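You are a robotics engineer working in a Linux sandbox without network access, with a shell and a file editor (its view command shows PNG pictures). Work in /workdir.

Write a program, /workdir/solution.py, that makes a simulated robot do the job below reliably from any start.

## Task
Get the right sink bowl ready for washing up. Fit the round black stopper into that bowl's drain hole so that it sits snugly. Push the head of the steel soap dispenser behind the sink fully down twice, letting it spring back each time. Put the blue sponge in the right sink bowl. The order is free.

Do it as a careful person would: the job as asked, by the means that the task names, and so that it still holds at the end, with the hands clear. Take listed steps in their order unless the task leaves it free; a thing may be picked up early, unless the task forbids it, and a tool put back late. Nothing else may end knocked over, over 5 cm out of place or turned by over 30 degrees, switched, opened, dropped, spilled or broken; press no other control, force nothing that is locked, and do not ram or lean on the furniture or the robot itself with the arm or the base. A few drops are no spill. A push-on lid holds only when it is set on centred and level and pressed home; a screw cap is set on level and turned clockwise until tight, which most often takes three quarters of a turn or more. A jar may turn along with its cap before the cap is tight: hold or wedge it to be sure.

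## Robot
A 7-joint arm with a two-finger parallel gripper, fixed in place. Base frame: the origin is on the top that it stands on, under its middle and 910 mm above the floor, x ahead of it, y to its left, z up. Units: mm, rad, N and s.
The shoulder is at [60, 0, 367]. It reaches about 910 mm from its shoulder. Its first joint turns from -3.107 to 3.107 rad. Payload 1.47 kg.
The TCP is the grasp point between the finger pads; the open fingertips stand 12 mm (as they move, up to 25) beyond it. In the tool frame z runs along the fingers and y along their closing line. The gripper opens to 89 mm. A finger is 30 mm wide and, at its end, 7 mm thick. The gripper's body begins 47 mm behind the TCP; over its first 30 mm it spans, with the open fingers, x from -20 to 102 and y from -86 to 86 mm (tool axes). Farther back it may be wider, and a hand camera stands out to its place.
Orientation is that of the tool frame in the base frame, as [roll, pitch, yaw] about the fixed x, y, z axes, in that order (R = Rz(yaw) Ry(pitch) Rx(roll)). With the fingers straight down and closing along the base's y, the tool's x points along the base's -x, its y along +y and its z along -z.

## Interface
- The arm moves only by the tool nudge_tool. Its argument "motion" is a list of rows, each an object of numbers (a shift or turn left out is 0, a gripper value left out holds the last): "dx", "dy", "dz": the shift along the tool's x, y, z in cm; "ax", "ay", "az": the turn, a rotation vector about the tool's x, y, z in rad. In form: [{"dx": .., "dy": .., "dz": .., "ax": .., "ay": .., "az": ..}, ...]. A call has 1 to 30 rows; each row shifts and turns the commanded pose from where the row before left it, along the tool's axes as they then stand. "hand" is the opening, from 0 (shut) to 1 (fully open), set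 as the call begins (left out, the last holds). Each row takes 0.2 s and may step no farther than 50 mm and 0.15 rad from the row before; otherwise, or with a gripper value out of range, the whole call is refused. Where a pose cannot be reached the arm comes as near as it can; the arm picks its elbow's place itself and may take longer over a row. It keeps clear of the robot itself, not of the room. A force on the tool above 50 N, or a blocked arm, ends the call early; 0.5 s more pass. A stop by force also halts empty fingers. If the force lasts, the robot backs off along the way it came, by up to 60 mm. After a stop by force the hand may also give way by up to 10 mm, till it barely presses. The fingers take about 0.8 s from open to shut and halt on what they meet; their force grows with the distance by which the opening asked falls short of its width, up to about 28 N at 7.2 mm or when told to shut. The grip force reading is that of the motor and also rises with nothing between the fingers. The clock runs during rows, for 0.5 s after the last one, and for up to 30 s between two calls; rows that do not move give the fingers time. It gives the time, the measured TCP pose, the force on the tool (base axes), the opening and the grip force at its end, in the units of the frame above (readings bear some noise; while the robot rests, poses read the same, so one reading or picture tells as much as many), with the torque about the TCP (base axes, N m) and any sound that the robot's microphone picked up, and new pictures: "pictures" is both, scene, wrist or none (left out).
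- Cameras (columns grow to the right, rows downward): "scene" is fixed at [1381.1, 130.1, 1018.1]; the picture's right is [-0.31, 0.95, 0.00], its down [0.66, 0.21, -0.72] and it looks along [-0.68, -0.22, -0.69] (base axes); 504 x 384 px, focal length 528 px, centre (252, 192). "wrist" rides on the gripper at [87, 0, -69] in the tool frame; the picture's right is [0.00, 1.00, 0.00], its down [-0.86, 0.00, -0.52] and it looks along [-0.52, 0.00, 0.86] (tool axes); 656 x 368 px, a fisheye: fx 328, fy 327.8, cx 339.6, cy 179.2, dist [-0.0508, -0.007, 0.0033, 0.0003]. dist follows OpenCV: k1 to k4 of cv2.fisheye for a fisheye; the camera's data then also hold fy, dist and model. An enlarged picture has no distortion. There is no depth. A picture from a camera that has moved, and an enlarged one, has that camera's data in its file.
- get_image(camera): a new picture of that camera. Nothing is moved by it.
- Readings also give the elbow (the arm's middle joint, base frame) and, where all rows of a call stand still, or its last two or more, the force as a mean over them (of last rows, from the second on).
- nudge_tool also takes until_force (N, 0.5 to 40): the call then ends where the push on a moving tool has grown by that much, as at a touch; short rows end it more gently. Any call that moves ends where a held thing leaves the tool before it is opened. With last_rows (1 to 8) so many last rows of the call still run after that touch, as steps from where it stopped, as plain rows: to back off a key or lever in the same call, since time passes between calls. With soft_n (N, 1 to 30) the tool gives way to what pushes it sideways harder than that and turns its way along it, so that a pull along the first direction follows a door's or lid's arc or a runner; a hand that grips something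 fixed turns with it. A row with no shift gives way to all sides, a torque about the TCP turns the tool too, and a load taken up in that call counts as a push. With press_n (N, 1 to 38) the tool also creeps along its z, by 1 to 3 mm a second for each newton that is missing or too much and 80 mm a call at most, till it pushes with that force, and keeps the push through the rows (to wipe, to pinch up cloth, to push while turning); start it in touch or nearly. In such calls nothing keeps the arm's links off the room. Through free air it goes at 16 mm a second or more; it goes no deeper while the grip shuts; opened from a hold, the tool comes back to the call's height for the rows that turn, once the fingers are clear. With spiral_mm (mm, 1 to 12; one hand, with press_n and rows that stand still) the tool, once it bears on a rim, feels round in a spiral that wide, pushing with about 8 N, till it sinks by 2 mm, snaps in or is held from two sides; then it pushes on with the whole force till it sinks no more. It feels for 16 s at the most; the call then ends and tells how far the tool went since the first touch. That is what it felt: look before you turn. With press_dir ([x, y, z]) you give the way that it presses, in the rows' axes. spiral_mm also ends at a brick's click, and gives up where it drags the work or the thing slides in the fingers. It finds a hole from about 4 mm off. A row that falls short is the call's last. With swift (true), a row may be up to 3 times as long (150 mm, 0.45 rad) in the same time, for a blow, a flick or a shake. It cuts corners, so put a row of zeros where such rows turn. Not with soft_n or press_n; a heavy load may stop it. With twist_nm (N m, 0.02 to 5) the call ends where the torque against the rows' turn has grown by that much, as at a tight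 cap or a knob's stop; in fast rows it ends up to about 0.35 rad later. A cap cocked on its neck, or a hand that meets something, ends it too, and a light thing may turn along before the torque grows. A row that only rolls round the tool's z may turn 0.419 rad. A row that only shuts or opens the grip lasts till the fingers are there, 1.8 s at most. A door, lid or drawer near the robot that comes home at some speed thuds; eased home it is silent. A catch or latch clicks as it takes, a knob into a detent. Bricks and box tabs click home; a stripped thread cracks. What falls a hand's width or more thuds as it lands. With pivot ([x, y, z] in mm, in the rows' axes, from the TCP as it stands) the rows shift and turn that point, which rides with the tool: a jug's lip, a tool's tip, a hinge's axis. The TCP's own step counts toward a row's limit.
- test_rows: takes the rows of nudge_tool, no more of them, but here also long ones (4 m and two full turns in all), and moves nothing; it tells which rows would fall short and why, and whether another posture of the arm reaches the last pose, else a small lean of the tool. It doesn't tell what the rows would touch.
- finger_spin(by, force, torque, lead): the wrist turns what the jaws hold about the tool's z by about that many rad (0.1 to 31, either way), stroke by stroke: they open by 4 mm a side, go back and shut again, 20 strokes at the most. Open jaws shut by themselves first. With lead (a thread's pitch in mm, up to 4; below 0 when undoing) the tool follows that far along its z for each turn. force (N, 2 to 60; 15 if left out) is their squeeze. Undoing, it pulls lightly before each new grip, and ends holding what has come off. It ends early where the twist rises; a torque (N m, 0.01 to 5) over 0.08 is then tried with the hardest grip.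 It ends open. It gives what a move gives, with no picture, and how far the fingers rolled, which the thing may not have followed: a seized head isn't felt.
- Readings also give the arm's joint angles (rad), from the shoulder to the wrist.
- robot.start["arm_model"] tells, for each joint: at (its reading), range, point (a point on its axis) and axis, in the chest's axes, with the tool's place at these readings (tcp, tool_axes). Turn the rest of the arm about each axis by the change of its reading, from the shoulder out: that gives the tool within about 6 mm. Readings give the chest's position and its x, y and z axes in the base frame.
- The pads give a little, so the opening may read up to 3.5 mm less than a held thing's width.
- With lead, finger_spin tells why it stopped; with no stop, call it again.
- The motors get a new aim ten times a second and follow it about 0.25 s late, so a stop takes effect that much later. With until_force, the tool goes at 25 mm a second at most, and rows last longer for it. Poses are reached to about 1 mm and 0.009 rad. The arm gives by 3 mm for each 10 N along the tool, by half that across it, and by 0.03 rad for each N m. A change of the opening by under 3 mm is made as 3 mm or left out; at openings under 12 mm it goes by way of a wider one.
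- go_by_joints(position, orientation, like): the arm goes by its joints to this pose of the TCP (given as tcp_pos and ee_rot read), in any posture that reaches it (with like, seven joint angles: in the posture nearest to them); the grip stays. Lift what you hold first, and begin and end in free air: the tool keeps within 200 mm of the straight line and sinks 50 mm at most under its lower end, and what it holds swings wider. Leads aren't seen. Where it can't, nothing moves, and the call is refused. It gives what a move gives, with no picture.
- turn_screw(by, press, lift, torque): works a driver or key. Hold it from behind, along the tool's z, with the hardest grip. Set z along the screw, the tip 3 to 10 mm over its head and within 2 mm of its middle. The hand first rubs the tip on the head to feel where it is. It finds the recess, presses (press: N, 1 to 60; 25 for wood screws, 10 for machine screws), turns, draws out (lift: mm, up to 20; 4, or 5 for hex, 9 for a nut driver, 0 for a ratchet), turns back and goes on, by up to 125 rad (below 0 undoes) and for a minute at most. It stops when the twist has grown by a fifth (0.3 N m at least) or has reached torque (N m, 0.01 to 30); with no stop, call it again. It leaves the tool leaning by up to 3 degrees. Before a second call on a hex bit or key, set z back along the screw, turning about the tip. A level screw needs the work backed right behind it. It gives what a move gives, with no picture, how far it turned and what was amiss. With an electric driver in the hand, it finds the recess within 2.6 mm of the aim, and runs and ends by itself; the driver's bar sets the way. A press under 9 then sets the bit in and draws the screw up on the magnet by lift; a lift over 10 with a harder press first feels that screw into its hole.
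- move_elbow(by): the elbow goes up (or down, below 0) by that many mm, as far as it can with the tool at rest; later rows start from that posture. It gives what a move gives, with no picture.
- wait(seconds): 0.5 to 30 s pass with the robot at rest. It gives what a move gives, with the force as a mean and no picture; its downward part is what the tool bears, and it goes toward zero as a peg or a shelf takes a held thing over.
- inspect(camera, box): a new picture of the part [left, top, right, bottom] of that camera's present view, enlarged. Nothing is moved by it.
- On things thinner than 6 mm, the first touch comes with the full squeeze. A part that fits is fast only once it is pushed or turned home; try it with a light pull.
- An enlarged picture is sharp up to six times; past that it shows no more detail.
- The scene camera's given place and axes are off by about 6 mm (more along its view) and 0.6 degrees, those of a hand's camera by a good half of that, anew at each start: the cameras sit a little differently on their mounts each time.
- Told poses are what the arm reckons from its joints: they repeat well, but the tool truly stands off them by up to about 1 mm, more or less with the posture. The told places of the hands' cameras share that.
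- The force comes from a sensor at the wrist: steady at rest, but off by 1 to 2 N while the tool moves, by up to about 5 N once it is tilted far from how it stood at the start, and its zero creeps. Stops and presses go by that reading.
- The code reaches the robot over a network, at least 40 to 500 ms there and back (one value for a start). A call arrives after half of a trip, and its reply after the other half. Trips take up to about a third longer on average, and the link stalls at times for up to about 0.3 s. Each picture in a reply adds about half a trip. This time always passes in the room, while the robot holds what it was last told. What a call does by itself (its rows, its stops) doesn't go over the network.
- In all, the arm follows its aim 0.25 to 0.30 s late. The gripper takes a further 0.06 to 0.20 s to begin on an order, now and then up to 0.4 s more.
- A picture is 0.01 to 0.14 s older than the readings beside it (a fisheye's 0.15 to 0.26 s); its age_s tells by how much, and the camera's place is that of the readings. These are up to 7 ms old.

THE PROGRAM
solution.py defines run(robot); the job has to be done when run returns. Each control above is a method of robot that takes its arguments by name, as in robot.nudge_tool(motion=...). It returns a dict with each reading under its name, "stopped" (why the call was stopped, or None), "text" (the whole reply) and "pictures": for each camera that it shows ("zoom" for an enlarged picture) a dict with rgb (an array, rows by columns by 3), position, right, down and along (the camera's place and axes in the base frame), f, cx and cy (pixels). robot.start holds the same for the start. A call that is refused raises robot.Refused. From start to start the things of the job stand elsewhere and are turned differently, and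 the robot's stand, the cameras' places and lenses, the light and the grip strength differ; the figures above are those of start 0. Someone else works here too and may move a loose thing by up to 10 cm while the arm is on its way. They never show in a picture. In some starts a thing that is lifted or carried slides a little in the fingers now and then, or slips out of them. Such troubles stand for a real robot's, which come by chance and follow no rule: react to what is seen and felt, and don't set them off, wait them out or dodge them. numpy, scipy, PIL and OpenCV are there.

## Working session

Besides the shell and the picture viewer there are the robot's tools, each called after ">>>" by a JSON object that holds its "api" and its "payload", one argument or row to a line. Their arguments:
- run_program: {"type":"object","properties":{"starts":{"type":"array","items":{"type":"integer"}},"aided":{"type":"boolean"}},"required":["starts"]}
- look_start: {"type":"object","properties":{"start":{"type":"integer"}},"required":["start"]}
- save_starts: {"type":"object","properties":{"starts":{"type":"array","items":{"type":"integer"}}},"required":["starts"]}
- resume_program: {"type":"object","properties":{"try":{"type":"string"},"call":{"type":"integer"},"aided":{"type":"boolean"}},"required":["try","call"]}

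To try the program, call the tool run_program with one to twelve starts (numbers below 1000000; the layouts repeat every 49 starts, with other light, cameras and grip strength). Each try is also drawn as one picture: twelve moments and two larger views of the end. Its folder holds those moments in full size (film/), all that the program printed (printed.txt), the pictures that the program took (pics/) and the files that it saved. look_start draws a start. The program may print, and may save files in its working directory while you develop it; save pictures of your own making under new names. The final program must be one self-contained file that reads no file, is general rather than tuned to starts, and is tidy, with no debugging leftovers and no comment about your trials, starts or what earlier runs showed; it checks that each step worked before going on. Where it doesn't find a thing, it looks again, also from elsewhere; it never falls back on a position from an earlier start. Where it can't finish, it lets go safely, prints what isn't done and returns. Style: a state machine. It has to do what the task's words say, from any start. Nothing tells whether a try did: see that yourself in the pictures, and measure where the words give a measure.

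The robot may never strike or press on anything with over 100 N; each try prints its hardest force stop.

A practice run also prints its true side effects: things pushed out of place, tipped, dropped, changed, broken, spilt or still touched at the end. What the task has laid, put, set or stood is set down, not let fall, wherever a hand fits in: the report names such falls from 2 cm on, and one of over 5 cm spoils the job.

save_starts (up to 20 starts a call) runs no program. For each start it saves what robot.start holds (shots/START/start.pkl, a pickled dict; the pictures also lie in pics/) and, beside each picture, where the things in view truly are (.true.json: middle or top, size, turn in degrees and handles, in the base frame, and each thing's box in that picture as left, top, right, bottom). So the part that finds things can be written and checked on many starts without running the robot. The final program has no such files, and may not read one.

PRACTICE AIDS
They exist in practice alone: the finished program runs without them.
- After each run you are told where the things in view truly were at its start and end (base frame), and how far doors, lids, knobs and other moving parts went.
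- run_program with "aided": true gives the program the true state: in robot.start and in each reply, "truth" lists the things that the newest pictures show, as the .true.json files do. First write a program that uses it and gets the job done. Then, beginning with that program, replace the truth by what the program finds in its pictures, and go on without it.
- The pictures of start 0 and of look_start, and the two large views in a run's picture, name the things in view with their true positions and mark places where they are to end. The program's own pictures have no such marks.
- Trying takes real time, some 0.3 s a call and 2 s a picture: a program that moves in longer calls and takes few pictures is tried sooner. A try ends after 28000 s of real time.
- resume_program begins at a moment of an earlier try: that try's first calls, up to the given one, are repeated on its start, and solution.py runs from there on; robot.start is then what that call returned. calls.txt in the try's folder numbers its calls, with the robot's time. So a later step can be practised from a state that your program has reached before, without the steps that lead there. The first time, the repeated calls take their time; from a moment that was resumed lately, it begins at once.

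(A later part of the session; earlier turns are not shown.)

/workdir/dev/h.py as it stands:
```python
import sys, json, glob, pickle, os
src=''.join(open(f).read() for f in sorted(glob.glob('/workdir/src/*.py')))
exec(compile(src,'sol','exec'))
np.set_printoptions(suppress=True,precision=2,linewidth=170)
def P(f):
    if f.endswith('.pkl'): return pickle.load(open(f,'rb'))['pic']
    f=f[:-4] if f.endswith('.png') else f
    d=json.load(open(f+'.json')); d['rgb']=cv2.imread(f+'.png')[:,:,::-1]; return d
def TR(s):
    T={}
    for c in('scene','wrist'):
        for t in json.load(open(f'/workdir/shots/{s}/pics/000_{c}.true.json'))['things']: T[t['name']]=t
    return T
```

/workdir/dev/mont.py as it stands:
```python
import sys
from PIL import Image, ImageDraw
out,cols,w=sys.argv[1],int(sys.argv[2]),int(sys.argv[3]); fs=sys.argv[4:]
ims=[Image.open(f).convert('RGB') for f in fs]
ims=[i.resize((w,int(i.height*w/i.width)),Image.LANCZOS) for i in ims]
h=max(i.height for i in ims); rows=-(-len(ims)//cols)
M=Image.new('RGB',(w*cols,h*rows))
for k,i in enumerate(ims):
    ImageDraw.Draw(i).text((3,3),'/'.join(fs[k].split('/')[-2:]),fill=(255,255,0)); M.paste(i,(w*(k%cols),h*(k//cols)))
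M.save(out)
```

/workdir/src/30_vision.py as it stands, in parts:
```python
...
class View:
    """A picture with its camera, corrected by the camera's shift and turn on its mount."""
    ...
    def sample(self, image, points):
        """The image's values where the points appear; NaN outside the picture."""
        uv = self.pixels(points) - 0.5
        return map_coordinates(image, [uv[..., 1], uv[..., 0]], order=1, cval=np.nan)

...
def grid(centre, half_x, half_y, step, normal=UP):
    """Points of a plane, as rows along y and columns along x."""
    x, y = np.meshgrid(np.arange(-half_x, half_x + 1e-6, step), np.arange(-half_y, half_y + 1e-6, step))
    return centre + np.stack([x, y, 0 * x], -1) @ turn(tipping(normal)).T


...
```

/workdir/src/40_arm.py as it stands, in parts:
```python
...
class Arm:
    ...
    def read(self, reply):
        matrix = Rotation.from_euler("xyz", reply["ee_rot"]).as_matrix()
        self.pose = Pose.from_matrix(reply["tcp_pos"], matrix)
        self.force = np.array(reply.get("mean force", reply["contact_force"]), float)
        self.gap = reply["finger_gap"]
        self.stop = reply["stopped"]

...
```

```bash
cd /workdir && grep -v "^       #[0-9]* \[.*gap 0.0 " runs/012_start3/printed.txt | cut -c1-200 | sed -n '10,95p'
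```

```text
     calibrate #19 [[ 571.9 -201.  -223.4] [-0.8  2.7 -7.3] [-3.1 -1.5 -0.4]]
== find_stopper t=25 #19
     spot_stoppers #21 [[811.9  81.   17. ] [ 569.9 -184.  -207. ] [ 459.9 -391.    17. ] [ 567.9 -150.  -207. ] [785.9  79.   17. ] [ 641.9 -254.  -207. ]]
     measure_rim #24 Disc([809.9  80.7  15.5] [-0.003 -0.004  1.   ] [1.00 0.94])
     fin_direction #24 [[-0.99   0.139 -0.002] 3.70]
== grip_stopper t=36 #24
== drag_stopper t=36 #24
       #25 [796.1, 80.1, 73.6] F [-0.5, 0.2, 0.3] gap 10.3 0.1 {'hand': 0.12049549549549549} 
     measure_rim #27 Disc([809.9  81.   16.8] [-0.005 -0.003  1.   ] [0.85 0.85])
     TRUE sink stopper [811.0, 80.0, 8.0] 82.0 0
       #29 [803.2, 80.6, 40.2] F [-0.4, 0.4, 1.0] gap 10.3 0.1 {'until_force': 3.5} stopped in row 7: the force on the tool changed by as much as was aske
     TRUE sink stopper [810.0, 79.0, 9.0] 82.0 0
drag_stopper: the fingers did not get into the stopper's cup
== recover t=45 #30
== find_stopper t=48 #32
     spot_stoppers #34 [[809.9  81.   17. ] [ 581.9 -188.  -207. ] [ 465.9 -379.    17. ] [ 425.9 -411.    17. ] [ 601.9 -188.  -207. ] [ 519.9 -116.  -207. ]]
       #35 [772.3, 76.5, 131.8] F [-0.3, 0.1, 0.1] gap 88.4 0.0 {'hand': 1.0} 
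     measure_rim #37 Disc([809.2  80.2  15.8] [-0.002 -0.005  1.   ] [1.00 0.93])
     fin_direction #37 [[-0.99   0.139 -0.001] 3.74]
== grip_stopper t=52 #37
== drag_stopper t=52 #37
       #38 [795.2, 78.7, 74.0] F [0.0, 0.6, 0.1] gap 9.9 0.1 {'hand': 0.12049549549549549} 
     measure_rim #40 Disc([808.7  80.5  17.1] [-0.006 -0.004  1.   ] [0.81 0.89])
     TRUE sink stopper [808.0, 79.0, 8.0] 82.0 0
       #42 [804.3, 79.8, 33.7] F [-0.3, 0.2, 1.2] gap 9.9 0.3 {'until_force': 3.5} stopped in row 14: the force on the tool changed by as much as was ask
     TRUE sink stopper [700.0, 64.0, 9.0] 80.0 0
== find_stopper t=67 #44
     spot_stoppers #46 [[699.9  67.   17. ] [ 583.9 -188.  -207. ] [ 465.9 -379.    17. ] [ 425.9 -409.    17. ] [ 669.9 -274.  -207. ] [ 509.9 -260.  -207. ]]
       #47 [680.5, 65.1, 136.4] F [-0.2, -0.4, -0.4] gap 88.9 0.0 {'hand': 1.0} 
     measure_rim #49 Disc([698.4  65.7  15.7] [-0.003 -0.007  1.   ] [1.00 1.00])
     fin_direction #49 [[-0.985  0.174 -0.001] 3.89]
== grip_stopper t=72 #49
       #50 [698.2, 65.8, 72.4] F [-0.1, -0.8, -0.3] gap 10.8 0.1 {'hand': 0.12049549549549549} 
     measure_rim #52 Disc([698.   66.2  16.7] [-0.007 -0.002  1.   ] [0.85 0.83])
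     TRUE sink stopper [699.0, 66.0, 8.0] 80.0 0
       #54 [699.1, 65.8, 30.6] F [-0.3, -0.3, -0.1] gap 10.8 0.0 {'until_force': 3.5} stopped in row 15: the force on the tool changed by as much as was ask
     TRUE sink stopper [699.0, 66.0, 9.0] 80.0 0
       #55 [699.1, 65.8, 30.5] F [-0.6, -0.1, -0.1] gap 2.9 22.3 {'hand': 0.0} 
     TRUE sink stopper [698.0, 65.0, 30.0] 80.0 0
== carry_stopper t=84 #56
     TRUE sink stopper [570.0, -200.0, -228.0] 75.0 0
carry_stopper: a move was cut short (stopped in row 24: the held thing left the tool; the commanded pose is now the measured one)
== recover t=89 #57
== find_stopper t=92 #59
       #60 [596.8, -205.3, 34.8] F [-0.2, -0.4, -0.5] gap 88.9 0.0 {'hand': 1.0} 
     spot_stoppers #61 [[ 575.9  -56.  -207. ] [ 489.9 -385.    17. ] [ 483.9 -106.  -207. ] [ 577.9 -200.  -207. ]]
     measure_rim #64 Disc([ 572.2  -72.7 -210.5] [0.052 0.001 0.999] [0.30 0.29])
     measure_rim #67 Disc([ 552.4  -55.2 -201.3] [ 0.023 -0.089  0.996] [0.41 0.34])
     measure_rim #70 Disc([ 483.8 -403.4   18.8] [-0.209 -0.133  0.969] [0.35 0.34])
     measure_rim #73 Disc([ 479.9 -403.    30. ] [-0.148 -0.099  0.984] [0.44 0.32])
     spot_stoppers #75 [[ 459.9 -391.    17. ] [ 419.9 -405.    17. ] [973.9 -23.   17. ] [ 547.9 -280.  -207. ] [ 647.9 -256.  -207. ] [ 569.9 -188.  -207. ]]
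     measure_rim #78 Disc([ 453.6 -405.6   10.5] [-0.069 -0.162  0.984] [0.36 0.32])
     measure_rim #81 Disc([ 456.1 -401.5   15.6] [-0.011 -0.065  0.998] [0.32 0.31])
     measure_rim #84 Disc([ 429.9 -417.7   12.5] [-0.029 -0.074  0.997] [0.29 0.29])
     measure_rim #87 Disc([ 398.3 -413.6   16.9] [0.147 0.012 0.989] [0.34 0.30])
     spot_stoppers #89 [[ 673.9 -272.  -207. ] [ 459.9 -379.    17. ] [ 459.9 -395.    17. ] [ 273.9 -439.    17. ] [ 543.9  -48.  -207. ] [ 571.9 -194.  -207. ]]
     measure_rim #92 Disc([ 663.  -251.1 -205.1] [-0.154  0.037  0.987] [0.29 0.29])
     measure_rim #95 Disc([ 674.7 -292.1 -205.1] [-0.172  0.078  0.982] [0.32 0.28])
     measure_rim #98 Disc([ 472.3 -386.1   16.4] [-0.09  -0.     0.996] [0.34 0.34])
     measure_rim #101 Disc([ 441.3 -369.8   16.8] [-0.053 -0.027  0.998] [0.34 0.33])
     spot_stoppers #103 [[ 521.9 -106.  -207. ] [ 501.9  -92.  -207. ] [ 501.9 -114.  -207. ] [ 983.9 -125.    17. ]]
     measure_rim #106 Disc([ 548.9 -103.6 -199.2] [-0.047  0.286  0.957] [0.48 0.22])
     measure_rim #109 Disc([ 521.4  -98.4 -206.1] [ 0.006 -0.038  0.999] [0.47 0.29])
     measure_rim #112 Disc([ 523.5  -90.4 -198.9] [0.008 0.195 0.981] [0.33 0.30])
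     measure_rim #115 Disc([ 484.9  -80.3 -211. ] [0.037 0.06  0.997] [0.36 0.34])
     spot_stoppers #117 [[ 225.9 -381.    17. ] [ 465.9 -393.    17. ] [ 415.9 -399.    17. ]]
     measure_rim #120 Disc([ 232.7 -385.7   39.2] [0.001 0.027 1.   ] [0.26 0.98])
     measure_rim #123 Disc([ 232.6 -379.5   33.2] [0.014 0.017 1.   ] [0.31 0.93])
     spot_stoppers #125 [[ 593.9 -190.  -207. ] [ 613.9 -180.  -207. ] [ 841.9 -141.    17. ] [ 475.9 -389.    17. ] [ 861.9 -147.    17. ] [ 519.9 -250.  -207. ]]
     measure_rim #128 Disc([ 569.1 -198.7 -221.6] [-0.004  0.003  1.   ] [0.85 0.99])
     fin_direction #128 [[-0.97   0.242 -0.005] 3.78]
== grip_stopper t=196 #128
       #129 [568.5, -198.3, -164.4] F [0.4, -0.1, -0.3] gap 11.2 0.2 {'hand': 0.12049549549549549} 
     measure_rim #131 Disc([ 569.3 -198.7 -220. ] [-0.006  0.004  1.   ] [0.73 0.89])
     TRUE sink stopper [569.0, -200.0, -228.0] 75.0 0
       #133 [569.3, -198.7, -199.7] F [0.4, -0.4, -0.2] gap 11.2 0.0 {'until_force': 3.5} stopped in row 8: the force on the tool changed by as much as was aske
grip_stopper: the fingers did not get into the stopper's cup
== recover t=204 #134
== find_stopper t=206 #136
     spot_stoppers #138 [[ 563.9  -54.  -207. ] [ 487.9 -387.    17. ] [ 575.9 -200.  -207. ]]
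     measure_rim #141 Disc([ 566.4  -80.1 -200.1] [0.195 0.283 0.939] [0.34 0.32])
     measure_rim #144 Disc([ 559.1  -68.9 -193. ] [ 0.108 -0.197  0.974] [0.43 0.40])
     measure_rim #147 Disc([ 482.6 -402.6    9.3] [-0.039 -0.082  0.996] [0.31 0.43])
     measure_rim #150 Disc([ 464.4 -394.    13.1] [-0.068  0.02   0.997] [0.33 0.26])
     spot_stoppers #152 [[ 459.9 -393.    17. ] [ 419.9 -403.    17. ] [ 549.9 -282.  -207. ] [ 259.9 -185.    17. ] [ 643.9 -258.  -207. ] [ 569.9 -188.  -207. ]]
     measure_rim #155 Disc([ 469.5 -384.7    5.6] [0.145 0.078 0.986] [0.40 0.27])
```

```bash
cd /workdir && grep -v "^       #[0-9]* \[.*gap 0.0 " runs/012_start7/printed.txt | cut -c1-200 | sed -n '10,75p'; grep -n -A28 "== grip_sponge" runs/012_start7/printed.txt | cut -c1-220 | head -40
```

```text
     calibrate #20 [[ 669.  -201.  -223.3] [-0.1  1.3  0.5] [ 3.8 -2.6 -2.5]]
== find_stopper t=40 #20
     spot_stoppers #22 [[857.  77.  17.] [ 553. -397.   17.] [1055.  -25.   17.] [ 627. -286. -207.] [ 611. -266. -207.] [ 667. -190. -207.]]
     measure_rim #25 Disc([855.5  76.9  14. ] [-0.001 -0.023  1.   ] [0.98 1.00])
     fin_direction #25 [[-0.5    0.866  0.02 ] 1.08]
     measure_rim #28 Disc([856.5  76.1  14.2] [0.002 0.017 1.   ] [0.89 0.66])
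     fin_direction #28 [[-0.407  0.913 -0.015] 4.10]
== grip_stopper t=57 #28
== drag_stopper t=57 #28
     measure_rim #31 Disc([855.8  78.7  15.8] [0.006 0.002 1.   ] [0.79 0.86])
     TRUE sink stopper [857.0, 77.0, 9.0] -158.0 0
       #34 [844.9, 74.6, 33.0] F [0.0, -0.1, 1.2] gap 10.3 0.0 {'until_force': 3.5} stopped in row 14: the force on the tool changed by as much as was ask
     TRUE sink stopper [854.0, 77.0, 9.0] -157.0 0
drag_stopper: the fingers did not get into the stopper's cup
== recover t=74 #35
== find_stopper t=76 #37
     spot_stoppers #39 [[851.  79.  17.] [827.  65.  17.] [827.  89.  17.] [ 673. -194. -207.]]
     measure_rim #42 Disc([851.3  77.4  14.2] [-0.009 -0.019  1.   ] [0.99 1.00])
     fin_direction #42 [[-0.259  0.966  0.016] 1.01]
     measure_rim #45 Disc([852.6  76.5  14.1] [0.003 0.022 1.   ] [0.92 0.65])
     fin_direction #45 [[-0.407  0.913 -0.019] 5.43]
== grip_stopper t=88 #45
== drag_stopper t=88 #45
     measure_rim #48 Disc([851.4  79.7  14.5] [-0.045  0.053  0.998] [0.41 0.59])
     TRUE sink stopper [852.0, 76.0, 8.0] -157.0 0
       #50 [842.5, 75.0, 31.0] F [-0.2, -0.6, 0.7] gap 10.3 0.1 {'until_force': 3.5} stopped in row 15: the force on the tool changed by as much as was ask
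     TRUE sink stopper [705.0, 63.0, 8.0] -157.0 0
     TRUE sink stopper [699.0, 65.0, 8.0] -157.0 0
       #52 [689.9, 64.1, 31.4] F [0.2, 0.4, 3.0] gap 9.9 0.1 {'until_force': 12.0} 
     TRUE sink stopper [696.0, 64.0, 9.0] -157.0 0
== find_stopper t=112 #53
     spot_stoppers #55 [[695.  65.  17.]]
     measure_rim #58 Disc([693.6  64.7  15.1] [ 0.008 -0.002  1.   ] [1.00 0.82])
     fin_direction #58 [[-0.391  0.92   0.005] 3.90]
== grip_stopper t=118 #58
     measure_rim #61 Disc([694.6  66.5  16.4] [0.004 0.007 1.   ] [0.71 0.71])
     TRUE sink stopper [695.0, 65.0, 8.0] -157.0 0
       #63 [692.5, 68.2, 29.6] F [-0.4, 0.1, 0.7] gap 9.9 0.0 {'until_force': 3.5} stopped in row 16: the force on the tool changed by as much as was ask
     TRUE sink stopper [695.0, 65.0, 9.0] -157.0 0
       #64 [692.5, 68.2, 29.5] F [-0.3, 0.3, 0.2] gap 2.8 25.2 {'hand': 0.0} 
     TRUE sink stopper [694.0, 65.0, 31.0] -157.0 0
== carry_stopper t=134 #65
     TRUE sink stopper [673.0, -75.0, -206.0] -68.0 16
carry_stopper: a move was cut short (stopped in row 6: the held thing left the tool; the commanded pose is now the measured one)
== recover t=136 #66
     TRUE sink stopper [674.0, -115.0, -216.0] 31.0 0
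== find_stopper t=139 #68
       #69 [690.2, -69.7, 34.1] F [-0.1, 0.2, 0.0] gap 88.8 0.0 {'hand': 1.0} 
     spot_stoppers #70 [[ 671. -112. -207.] [ 559.  -92. -207.]]
     measure_rim #73 Disc([ 670.6 -113.4 -209.3] [ 0.003 -0.003  1.   ] [0.98 0.99])
     fin_direction #73 [[-0.5    0.866  0.004] 4.58]
== grip_stopper t=144 #73
     measure_rim #76 Disc([ 671.3 -112.  -208.3] [-0.001  0.005  1.   ] [0.60 0.97])
     TRUE sink stopper [673.0, -113.0, -216.0] 31.0 0
       #78 [670.3, -110.5, -195.0] F [-0.3, 0.0, 0.6] gap 10.8 0.9 {'until_force': 3.5} stopped in row 16: the force on the tool changed by as much as was ask
     TRUE sink stopper [672.0, -113.0, -216.0] 30.0 0
       #79 [668.9, -109.8, -195.1] F [0.0, 0.1, 0.1] gap 2.8 25.1 {'hand': 0.0} 
     TRUE sink stopper [672.0, -113.0, -194.0] 30.0 0
== carry_stopper t=159 #80
     TRUE sink stopper [669.0, -200.0, -171.0] 72.0 0
== seat_stopper t=162 #81
     TRUE sink stopper [669.0, -200.0, -172.0] 72.0 0
     measure_rim #83 Disc([ 666.  -198.3 -163. ] [-0.073  0.006  0.997] [0.32 0.45])
     TRUE sink stopper [671.0, -203.0, -209.0] 72.0 4
     TRUE sink stopper [673.0, -203.0, -225.0] 72.0 4
       #86 [670.2, -201.8, -201.8] F [0.3, 0.5, 1.3] gap 2.8 25.3 {'until_force': 5.0} stopped in row 16: the force on the tool changed by as much as was ask
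178:== grip_sponge t=425 #235
179-     plan_sponge_grip #235 [Pose([ 771.2 -368.3   27.6] yaw -1.21 lean [-0.84 -0.32]) 0 0.90]
180-     sponge_outlines #237 [[8.00 Sponge([ 778.5 -389.    10. ] 1.57)]]
181-     TRUE scrub sponge [772.0, -388.0, 12.0] [[787.0, -448.0, 11.0], [818.0, -348.0, 9.0], [756.0, -327.0, 14.0], [726.0, -429.0, 9.0]]
182-     TRUE scrub sponge [777.0, -391.0, 11.0] [[796.0, -451.0, 18.0], [815.0, -351.0, 1.0], [755.0, -332.0, 6.0], [733.0, -429.0, 7.0]]
183-       #239 [772.8, -367.1, 32.1] F [-0.5, 2.4, 5.3] gap 53.6 4.6 {'hand': 0.5855855855855856} 
184-     TRUE scrub sponge [777.0, -392.0, 15.0] [[798.0, -451.0, 21.0], [817.0, -351.0, 9.0], [755.0, -333.0, 9.0], [734.0, -432.0, 22.0]]
185-== lay_sponge t=438 #240
186-     plan_sponge_rest #240 Pose([ 706.2 -112.3 -196.3] yaw -0.52 lean [-0.15 -0.26])
187-     TRUE scrub sponge [792.0, -378.0, 10.0] [[767.0, -434.0, 13.0], [831.0, -426.0, 13.0], [817.0, -321.0, 12.0], [753.0, -329.0, 18.0]]
188-       #241 [771.2, -311.7, 47.6] F [0.0, 0.7, -0.2] gap 52.4 0.0 {} stopped in row 3: the held thing left the tool; the commanded pose is 
189-lay_sponge: a move was cut short (stopped in row 3: the held thing left the tool; the commanded pose is now the measured one)
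190-== recover t=441 #241
191-== find_sponge t=444 #243
192-     sponge_outlines #245 []
193-     sponge_outlines #245 []
194-     sponge_outlines #247 [[9.55 Sponge([ 791.  -374.7   10. ] 1.72)]]
195-     sponge_outlines #247 [[28.00 Sponge([ 845. -308. -214.] 1.57)]]
196-     sponge_outlines #250 [[8.68 Sponge([ 790.1 -375.    10. ] 1.69)]]
197:== grip_sponge t=454 #250
198-     plan_sponge_grip #250 [Pose([ 779.4 -325.3   28.5] yaw -1.18 lean [-0.69 -0.29]) -34 0.75]
199-     sponge_outlines #252 [[8.25 Sponge([ 789.6 -375.2   10. ] 1.70)]]
200-     TRUE scrub sponge [797.0, -382.0, 14.0] [[769.0, -437.0, 18.0], [833.0, -433.0, 17.0], [826.0, -326.0, 9.0], [762.0, -330.0, 10.0]]
201-       #254 [779.0, -325.3, 28.8] F [-0.1, 0.5, 0.1] gap 52.0 0.7 {'hand': 0.5855855855855856} 
202-     TRUE scrub sponge [797.0, -384.0, 10.0] [[768.0, -439.0, 13.0], [832.0, -436.0, 13.0], [827.0, -330.0, 12.0], [762.0, -333.0, 18.0]]
203-== lay_sponge t=470 #255
204-     plan_sponge_rest #255 Pose([ 695.1  -99.1 -196.3] yaw -0.79 lean [-0.21 -0.21])
205-       #259 [694.9, -99.3, -196.7] F [0.1, 0.2, 0.0] gap 82.1 0.2 {'hand': 0.9234234234234234} 
206-== check_sponge t=489 #260
207-     sponge_outlines #263 []
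208-     sponge_outlines #266 []
209-check_sponge: the sponge does not lie on the bowl's floor
210-== recover t=499 #266
211-== find_sponge t=503 #268
212-       #269 [721.0, -98.8, 27.4] F [0.2, 0.2, -0.1] gap 88.8 0.1 {'hand': 1.0} 
213-     sponge_outlines #270 []
214-     sponge_outlines #270 []
215-     sponge_outlines #272 [[9.73 Sponge([ 796.6 -381.2   10. ] 1.65)]]
216-     sponge_outlines #272 [[38.00 Sponge([ 850. -312. -214.] 1.57)]]
217-     sponge_outlines #275 [[19.05 Sponge([ 801.1 -381.7   10. ] 1.62)]]
```

```bash
cd /workdir && grep -n -A12 "== grip_sponge" runs/012_start41/printed.txt | cut -c1-220 | head -14; echo; grep -v "^       #[0-9]* \[.*gap 0.0 " runs/012_start9/printed.txt | cut -c1-150 | sed -n '12,62p'; echo;  for s in 20 37 41 15 12; do grep -A9 "== seat_stopper" runs/012_start$s/printed.txt | cut -c1-110; done
```

```text
77:== grip_sponge t=116 #86
78-     plan_sponge_grip #86 [Pose([ 630.4 -353.8   26.2] yaw -1.30 lean [-0.14 -0.04]) -34 0.15]
79-       #87 [629.3, -346.9, 75.3] F [0.2, 0.0, -0.2] gap 88.3 0.0 {'hand': 1.0} 
80-     sponge_outlines #88 [[9.00 Sponge([ 630.1 -390.7   10. ] 1.57)]]
81-     TRUE scrub sponge [635.0, -393.0, 10.0] [[666.0, -447.0, 9.0], [662.0, -343.0, 1.0], [604.0, -339.0, 18.0], [601.0, -444.0, 10.0]]
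82-       #90 [631.6, -354.3, 28.7] F [-0.6, 0.6, 2.7] gap 54.0 4.1 {'hand': 0.5855855855855856} 
83-     TRUE scrub sponge [634.0, -392.0, 13.0] [[665.0, -447.0, 18.0], [663.0, -341.0, 15.0], [602.0, -340.0, 8.0], [600.0, -443.0, 9.0]]
84-== lay_sponge t=125 #91
85-     plan_sponge_rest #91 Pose([ 531.   -98.4 -197.8] yaw -0.52 lean [-0.07 -0.13])
86-     TRUE scrub sponge [606.0, -74.0, -213.0] [[631.0, -131.0, -206.0], [668.0, -78.0, -214.0], [580.0, -18.0, -218.0], [544.0, -71.0, -206.0]]
87-       #92 [533.1, -98.3, -88.8] F [0.4, 0.0, -0.4] gap 52.1 0.0 {} stopped in row 30: the held thing left the tool; the commanded pose is
88-lay_sponge: a move was cut short (stopped in row 30: the held thing left the tool; the commanded pose is now the measured one)
89-== recover t=131 #92
--

     spot_stoppers #21 [[545.4  53.5  17. ] [ 619.4 -187.5 -207. ] [ 509.4 -396.5   17. ] [1013.4  -26.5   17. ]]
     measure_rim #24 Disc([544.8  54.1  15.7] [ 0.004 -0.005  1.   ] [0.97 0.82])
     fin_direction #24 [[-0.707  0.707  0.006] 3.90]
== grip_stopper t=33 #24
     measure_rim #27 Disc([544.1  55.3  13.5] [0.064 0.009 0.998] [0.67 0.47])
     TRUE sink stopper [546.0, 54.0, 8.0] 45.0 0
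       #29 [545.6, 54.2, 28.8] F [0.1, -0.4, 0.2] gap 10.8 0.1 {'until_force': 3.5} stopped in row 16: the force on the tool changed by as much as was
     TRUE sink stopper [545.0, 53.0, 9.0] 45.0 0
       #30 [544.7, 53.4, 28.9] F [0.0, -0.2, -0.4] gap 2.8 24.6 {'hand': 0.0} 
     TRUE sink stopper [544.0, 53.0, 31.0] 45.0 0
== carry_stopper t=45 #31
     TRUE sink stopper [621.0, -203.0, -169.0] 45.0 0
== seat_stopper t=50 #32
     measure_rim #34 Disc([ 629.7 -184.8 -165.6] [ 0.083 -0.012  0.996] [0.45 0.26])
     TRUE sink stopper [614.0, -220.0, -205.0] 45.0 5
     TRUE sink stopper [614.0, -220.0, -213.0] 45.0 5
       #36 [612.6, -219.0, -193.4] F [-0.1, -0.2, 0.0] gap 3.2 24.6 {'until_force': 5.0} stopped in row 10: the force on the tool changed by as much a
     TRUE sink stopper [610.0, -224.0, -215.0] 43.0 2
       #37 [608.8, -223.0, -194.7] F [2.5, -1.2, 8.5] gap 3.2 25.2 {'press_n': 10.0, 'spiral_mm': 7.0, 'press_dir': [-0.07193780812232353, 0.053428217
     TRUE sink stopper [609.0, -224.0, -216.0] 43.0 1
       #38 [608.6, -223.2, -195.2] F [-0.9, 0.3, 2.5] gap 3.2 25.3 {'until_force': 14.0} stopped in row 10: the force on the tool changed by as much a
     TRUE sink stopper [610.0, -225.0, -216.0] 43.0 0
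       #39 [610.0, -222.9, -195.0] F [0.5, 0.9, 2.9] gap 10.0 0.1 {'hand': 0.12049549549549549} 
     TRUE sink stopper [609.0, -225.0, -216.0] 43.0 0
== check_stopper t=79 #40
       #41 [602.5, -195.7, -102.1] F [0.0, 0.2, -0.7] gap 88.8 0.1 {'hand': 1.0} 
     measure_rim #43 Disc([ 616.8 -209.4 -225.1] [ 0.039 -0.069  0.997] [0.28 0.36])
     measure_rim #46 Disc([ 620.2 -203.7 -224.3] [-0.037  0.173  0.984] [0.56 0.23])
check_stopper: the stopper does not sit flat in the drain
== recover t=84 #46
== find_stopper t=87 #48
       #49 [637.4, -183.8, 35.4] F [0.3, 0.0, -0.2] gap 88.8 0.1 {'hand': 1.0} 
     spot_stoppers #50 [[ 609.4 -225.5 -207. ] [ 555.4 -283.5 -207. ] [ 625.4 -199.5 -207. ]]
     measure_rim #53 Disc([ 607.9 -224.9 -209.2] [-0.002 -0.006  1.   ] [0.74 0.99])
     fin_direction #53 [[-0.788  0.616  0.002] 2.20]
== grip_stopper t=92 #53
       #54 [607.2, -224.5, -152.2] F [0.1, -0.1, 0.0] gap 10.0 0.1 {'hand': 0.12049549549549549} 
     measure_rim #56 Disc([ 607.8 -224.3 -208.9] [0.006 0.06  0.998] [0.44 0.61])
     TRUE sink stopper [609.0, -226.0, -216.0] 44.0 0
       #58 [608.2, -225.5, -195.6] F [0.4, -0.3, 0.0] gap 10.0 0.1 {'until_force': 3.5} stopped in row 15: the force on the tool changed by as much as
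     TRUE sink stopper [608.0, -226.0, -216.0] 52.0 0
       #59 [608.1, -225.5, -195.6] F [0.2, -0.1, -0.2] gap 2.8 25.1 {'hand': 0.0} 
     TRUE sink stopper [608.0, -226.0, -194.0] 52.0 0
== carry_stopper t=102 #60
     TRUE sink stopper [622.0, -204.0, -168.0] 52.0 0
== seat_stopper t=104 #61
     TRUE sink stopper [622.0, -204.0, -169.0] 52.0 0
     measure_rim #63 Disc([ 618.3 -199.5 -164.7] [0.035 0.017 0.999] [0.44 0.32])
     TRUE sink stopper [624.0, -207.0, -204.0] 52.0 0
     TRUE sink stopper [625.0, -206.0, -219.0] 52.0 0
       #65 [624.9, -205.2, -198.6] F [0.5, 0.1, -0.2] gap 2.8 25.0 {'until_force': 5.0} stopped in row 13: the force on the tool changed by as much as

== seat_stopper t=89 #45
     measure_rim #47 Disc([ 566.8 -211.7 -166.6] [0.023 0.044 0.999] [0.60 0.21])
     TRUE sink stopper [577.0, -196.0, -201.0] -37.0 2
     TRUE sink stopper [577.0, -196.0, -201.0] -37.0 3
     TRUE sink stopper [576.0, -195.0, -202.0] -37.0 2
     TRUE sink stopper [577.0, -196.0, -217.0] -37.0 2
       #52 [576.1, -197.0, -196.9] F [-0.1, 0.1, 0.3] gap 2.9 24.5 {'until_force': 5.0} stopped in row 14: the
     TRUE sink stopper [572.0, -199.0, -227.0] -37.0 3
       #53 [571.8, -199.5, -207.1] F [0.4, -1.1, 0.6] gap 2.9 24.6 {'press_n': 10.0, 'spiral_mm': 7.0, 'press_
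       #54 [571.8, -199.5, -207.1] F [0.1, -0.5, 0.5] gap 2.9 25.0 {'until_force': 14.0} stopped in row 7: the
== seat_stopper t=53 #33
     measure_rim #35 Disc([ 569.  -197.5 -164.1] [-0.012 -0.067  0.998] [0.41 0.27])
     TRUE sink stopper [572.0, -206.0, -203.0] -179.0 4
     TRUE sink stopper [572.0, -206.0, -227.0] -179.0 4
       #37 [572.1, -204.7, -205.8] F [0.3, -0.4, 0.7] gap 3.2 25.1 {'until_force': 5.0} stopped in row 18: the
       #38 [572.1, -204.5, -206.2] F [0.6, -0.2, 0.3] gap 3.2 25.2 {'until_force': 14.0} stopped in row 9: the
     TRUE sink stopper [572.0, -206.0, -228.0] -179.0 0
       #39 [571.9, -204.5, -206.5] F [0.5, 0.0, -0.2] gap 10.8 0.0 {'hand': 0.12049549549549549} 
== check_stopper t=64 #40
     measure_rim #43 Disc([ 569.8 -204.6 -221.2] [-0.002 -0.003  1.   ] [0.84 0.79])
== seat_stopper t=45 #32
     measure_rim #34 Disc([ 519.2 -203.1 -158.9] [-0.053  0.026  0.998] [0.28 0.66])
     TRUE sink stopper [523.0, -202.0, -209.0] 76.0 2
     TRUE sink stopper [524.0, -202.0, -227.0] 76.0 2
       #36 [524.2, -202.6, -206.7] F [-0.2, -0.2, -0.4] gap 2.7 21.0 {'until_force': 5.0} stopped in row 15: t
     TRUE sink stopper [524.0, -202.0, -228.0] 76.0 1
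       #37 [524.2, -202.5, -207.8] F [-0.1, -0.4, 0.4] gap 2.7 21.2 {'until_force': 14.0} stopped in row 9: th
     TRUE sink stopper [524.0, -202.0, -229.0] 76.0 0
       #38 [524.1, -202.9, -207.3] F [-0.9, -0.6, 1.5] gap 11.1 0.3 {'hand': 0.12049549549549549} 
     TRUE sink stopper [524.0, -202.0, -228.0] 76.0 0
== seat_stopper t=71 #44
     TRUE sink stopper [625.0, -203.0, -167.0] -160.0 1
     TRUE sink stopper [624.0, -203.0, -167.0] -160.0 1
     measure_rim #46 Disc([ 624.3 -202.2 -158.3] [-0.023  0.06   0.998] [0.35 0.59])
     TRUE sink stopper [623.0, -204.0, -208.0] -160.0 3
     TRUE sink stopper [624.0, -203.0, -208.0] -160.0 3
     TRUE sink stopper [623.0, -202.0, -209.0] -160.0 3
     TRUE sink stopper [624.0, -203.0, -226.0] -160.0 3
       #51 [623.8, -204.6, -205.4] F [0.0, -0.1, 0.5] gap 2.9 25.0 {'until_force': 5.0} stopped in row 16: the
     TRUE sink stopper [624.0, -203.0, -227.0] -160.0 2
== seat_stopper t=61 #33
     measure_rim #35 Disc([ 567.7 -206.7 -167.6] [-0.035  0.001  0.999] [0.42 0.35])
     TRUE sink stopper [573.0, -195.0, -205.0] -8.0 0
     TRUE sink stopper [573.0, -197.0, -218.0] -8.0 0
       #37 [574.1, -196.0, -196.9] F [-0.7, -1.2, 1.2] gap 2.6 23.6 {'until_force': 5.0} stopped in row 13: th
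     TRUE sink stopper [572.0, -199.0, -228.0] -8.0 0
       #38 [573.1, -199.0, -207.3] F [-1.4, 0.5, 2.3] gap 2.6 23.3 {'press_n': 10.0, 'spiral_mm': 7.0, 'press_
     TRUE sink stopper [573.0, -200.0, -228.0] -8.0 0
       #39 [573.9, -199.6, -207.2] F [-0.6, 0.2, 0.9] gap 2.6 22.9 {'until_force': 14.0} stopped in row 8: the
     TRUE sink stopper [573.0, -200.0, -229.0] -8.0 0
```

```bash
cd /workdir && ls runs/012_start41/pics/*.png | tail -32 | xargs -n1 basename | tr '\n' ' '; python3 dev/mont.py /tmp/m.png 4 420 $(ls runs/012_start41/pics/*.png | tail -29 | head -16)
```

```text
104_zoom.png 106_wrist.png 116_wrist.png 118_wrist.png 119_zoom.png 122_wrist.png 123_zoom.png 125_wrist.png 133_wrist.png 136_wrist.png 137_zoom.png 139_wrist.png 140_zoom.png 143_wrist.png 151_wrist.png 153_wrist.png 154_zoom.png 156_wrist.png 157_zoom.png 160_wrist.png 162_wrist.png 163_zoom.png 165_wrist.png 166_zoom.png 169_wrist.png 171_wrist.png 172_zoom.png 175_wrist.png 176_zoom.png 178_wrist.png 180_wrist.png 182_scene.png 
```

View /tmp/m.png

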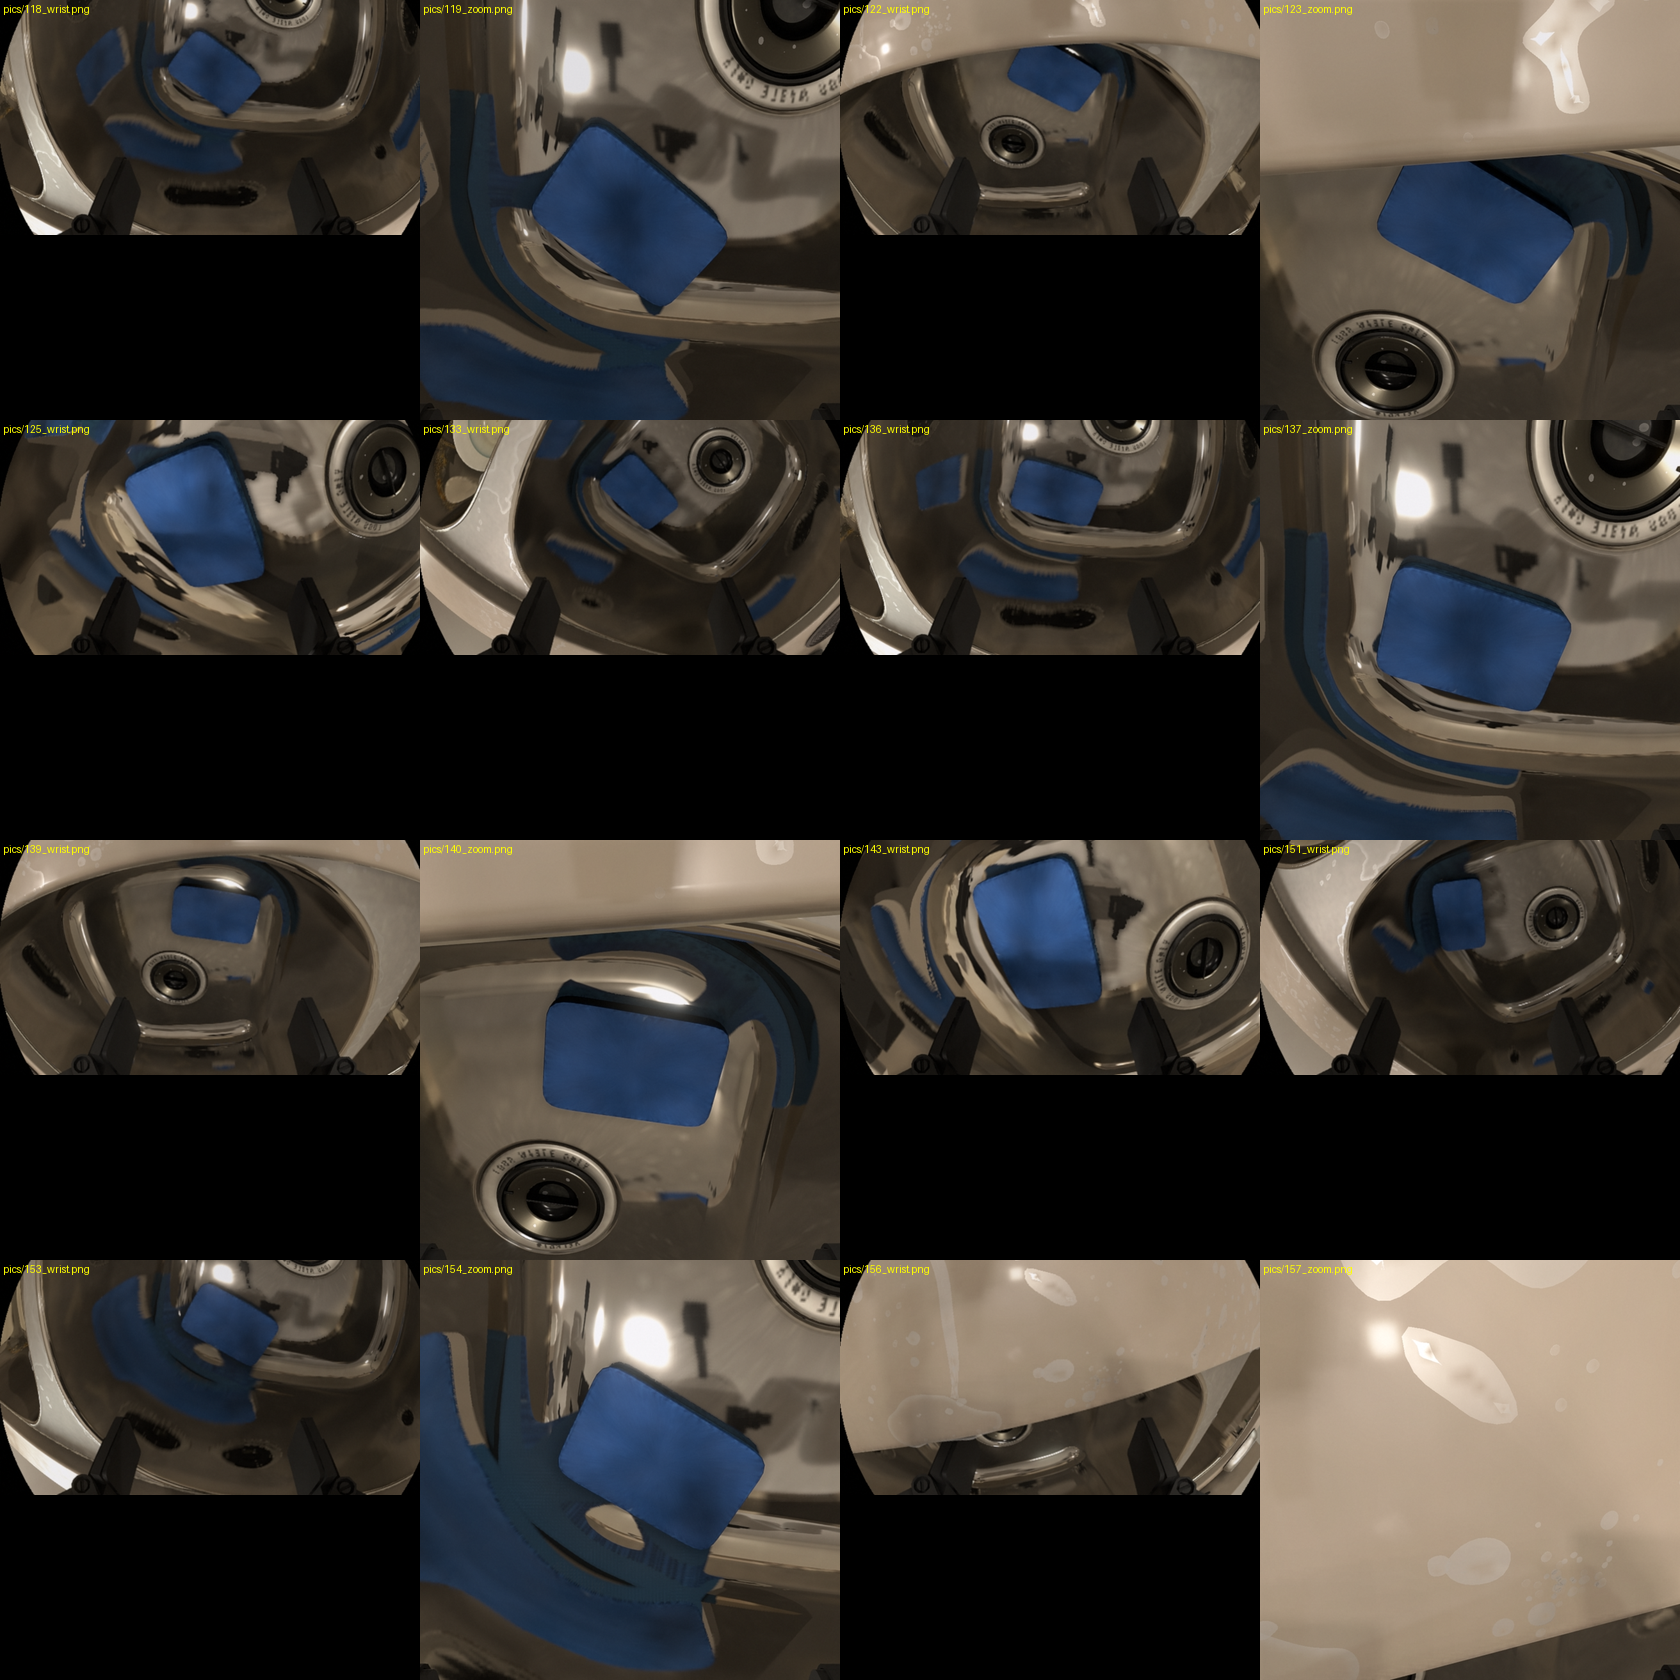

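```bash
cd /workdir && cat > /tmp/a.py <<'EOF'
exec(open('/workdir/dev/h.py').read())
fs=['012_start41/pics/154_zoom','012_start41/pics/119_zoom','011_start0/pics/105_zoom','012_start41/pics/153_wrist']
rows=[]
for f in fs:
    v=View(P('/workdir/runs/'+f))
    r,g,b=np.moveaxis(cv2.GaussianBlur(v.rgb,(0,0),1.0),2,0)
    a=(b-g)/(b+g+20); c=(b-r)/(b+r+20); d=(b-0.5*g-0.5*r)/200
    ims=[v.rgb[:,:,::-1]]+[cv2.applyColorMap(np.uint8(np.clip((x+0.1)/0.6,0,1)*255),cv2.COLORMAP_JET) for x in (a,c,d)]
    rows.append(np.hstack([cv2.resize(np.uint8(i),(380,int(380*i.shape[0]/i.shape[1]))) for i in ims]))
    print(v.rgb.shape)
cv2.imwrite('/tmp/m.png',np.vstack(rows))
# size of top face in plan view
v=View(P('/workdir/runs/011_start0/pics/105_zoom'),np.array([-2.2,2.6,3.9,.0028,.0009,.0008]))
r,g,b=np.moveaxis(v.rgb,2,0); a=(b-g)
for z in (18,20,22):
    pts=grid(np.array([681,-390,z]),70,70,0.25); pl=v.sample(a,pts)
    m=pl>25
    xs=np.where(m[200:360].mean(0)>0.5)[0]; ys=np.where(m[:,220:340].mean(1)>0.5)[0]
    print(z,pts[0,xs[[0,-1]],0],pts[ys[[0,-1]],0,1], np.ptp(xs)/4,np.ptp(ys)/4)
print(TR(0)['scrub sponge']); print(TR(0)['sink stopper']); print(TR(0)['disposer mouth'])
EOF
python3 /tmp/a.py; df -h /workdir | tail -1; nproc
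```

```text
(656, 656, 3)
(656, 656, 3)
(656, 656, 3)
(368, 656, 3)
18 [645.75 717.75] [-445.75 -331.  ] 72.0 114.75
20 [645.75 717.25] [-445.75 -332.  ] 71.5 113.75
22 [645.75 716.75] [-446. -333.] 71.0 113.0
{'name': 'scrub sponge', 'centre': [681.0, -392.0, 10.0], 'corners': [[649.0, -445.0, 13.0], [713.0, -445.0, 13.0], [713.0, -339.0, 13.0], [649.0, -339.0, 18.0]], 'top_z': 20.0, 'box': [104, 187, 153, 222]}
{'name': 'sink stopper', 'centre': [730.0, 69.0, 9.0], 'size': [89.0, 89.0, 17.0], 'yaw': -173.0, 'tilt': 0, 'foot_top_z': [0.0, 17.0], 'box': [318, 213, 364, 250]}
{'name': 'disposer mouth', 'top': [571.0, -202.0, -238.0], 'size': [86.0, 86.0], 'yaw': 180.0}
/dev/vda        252G  2.0G   80G   3% /
2
```

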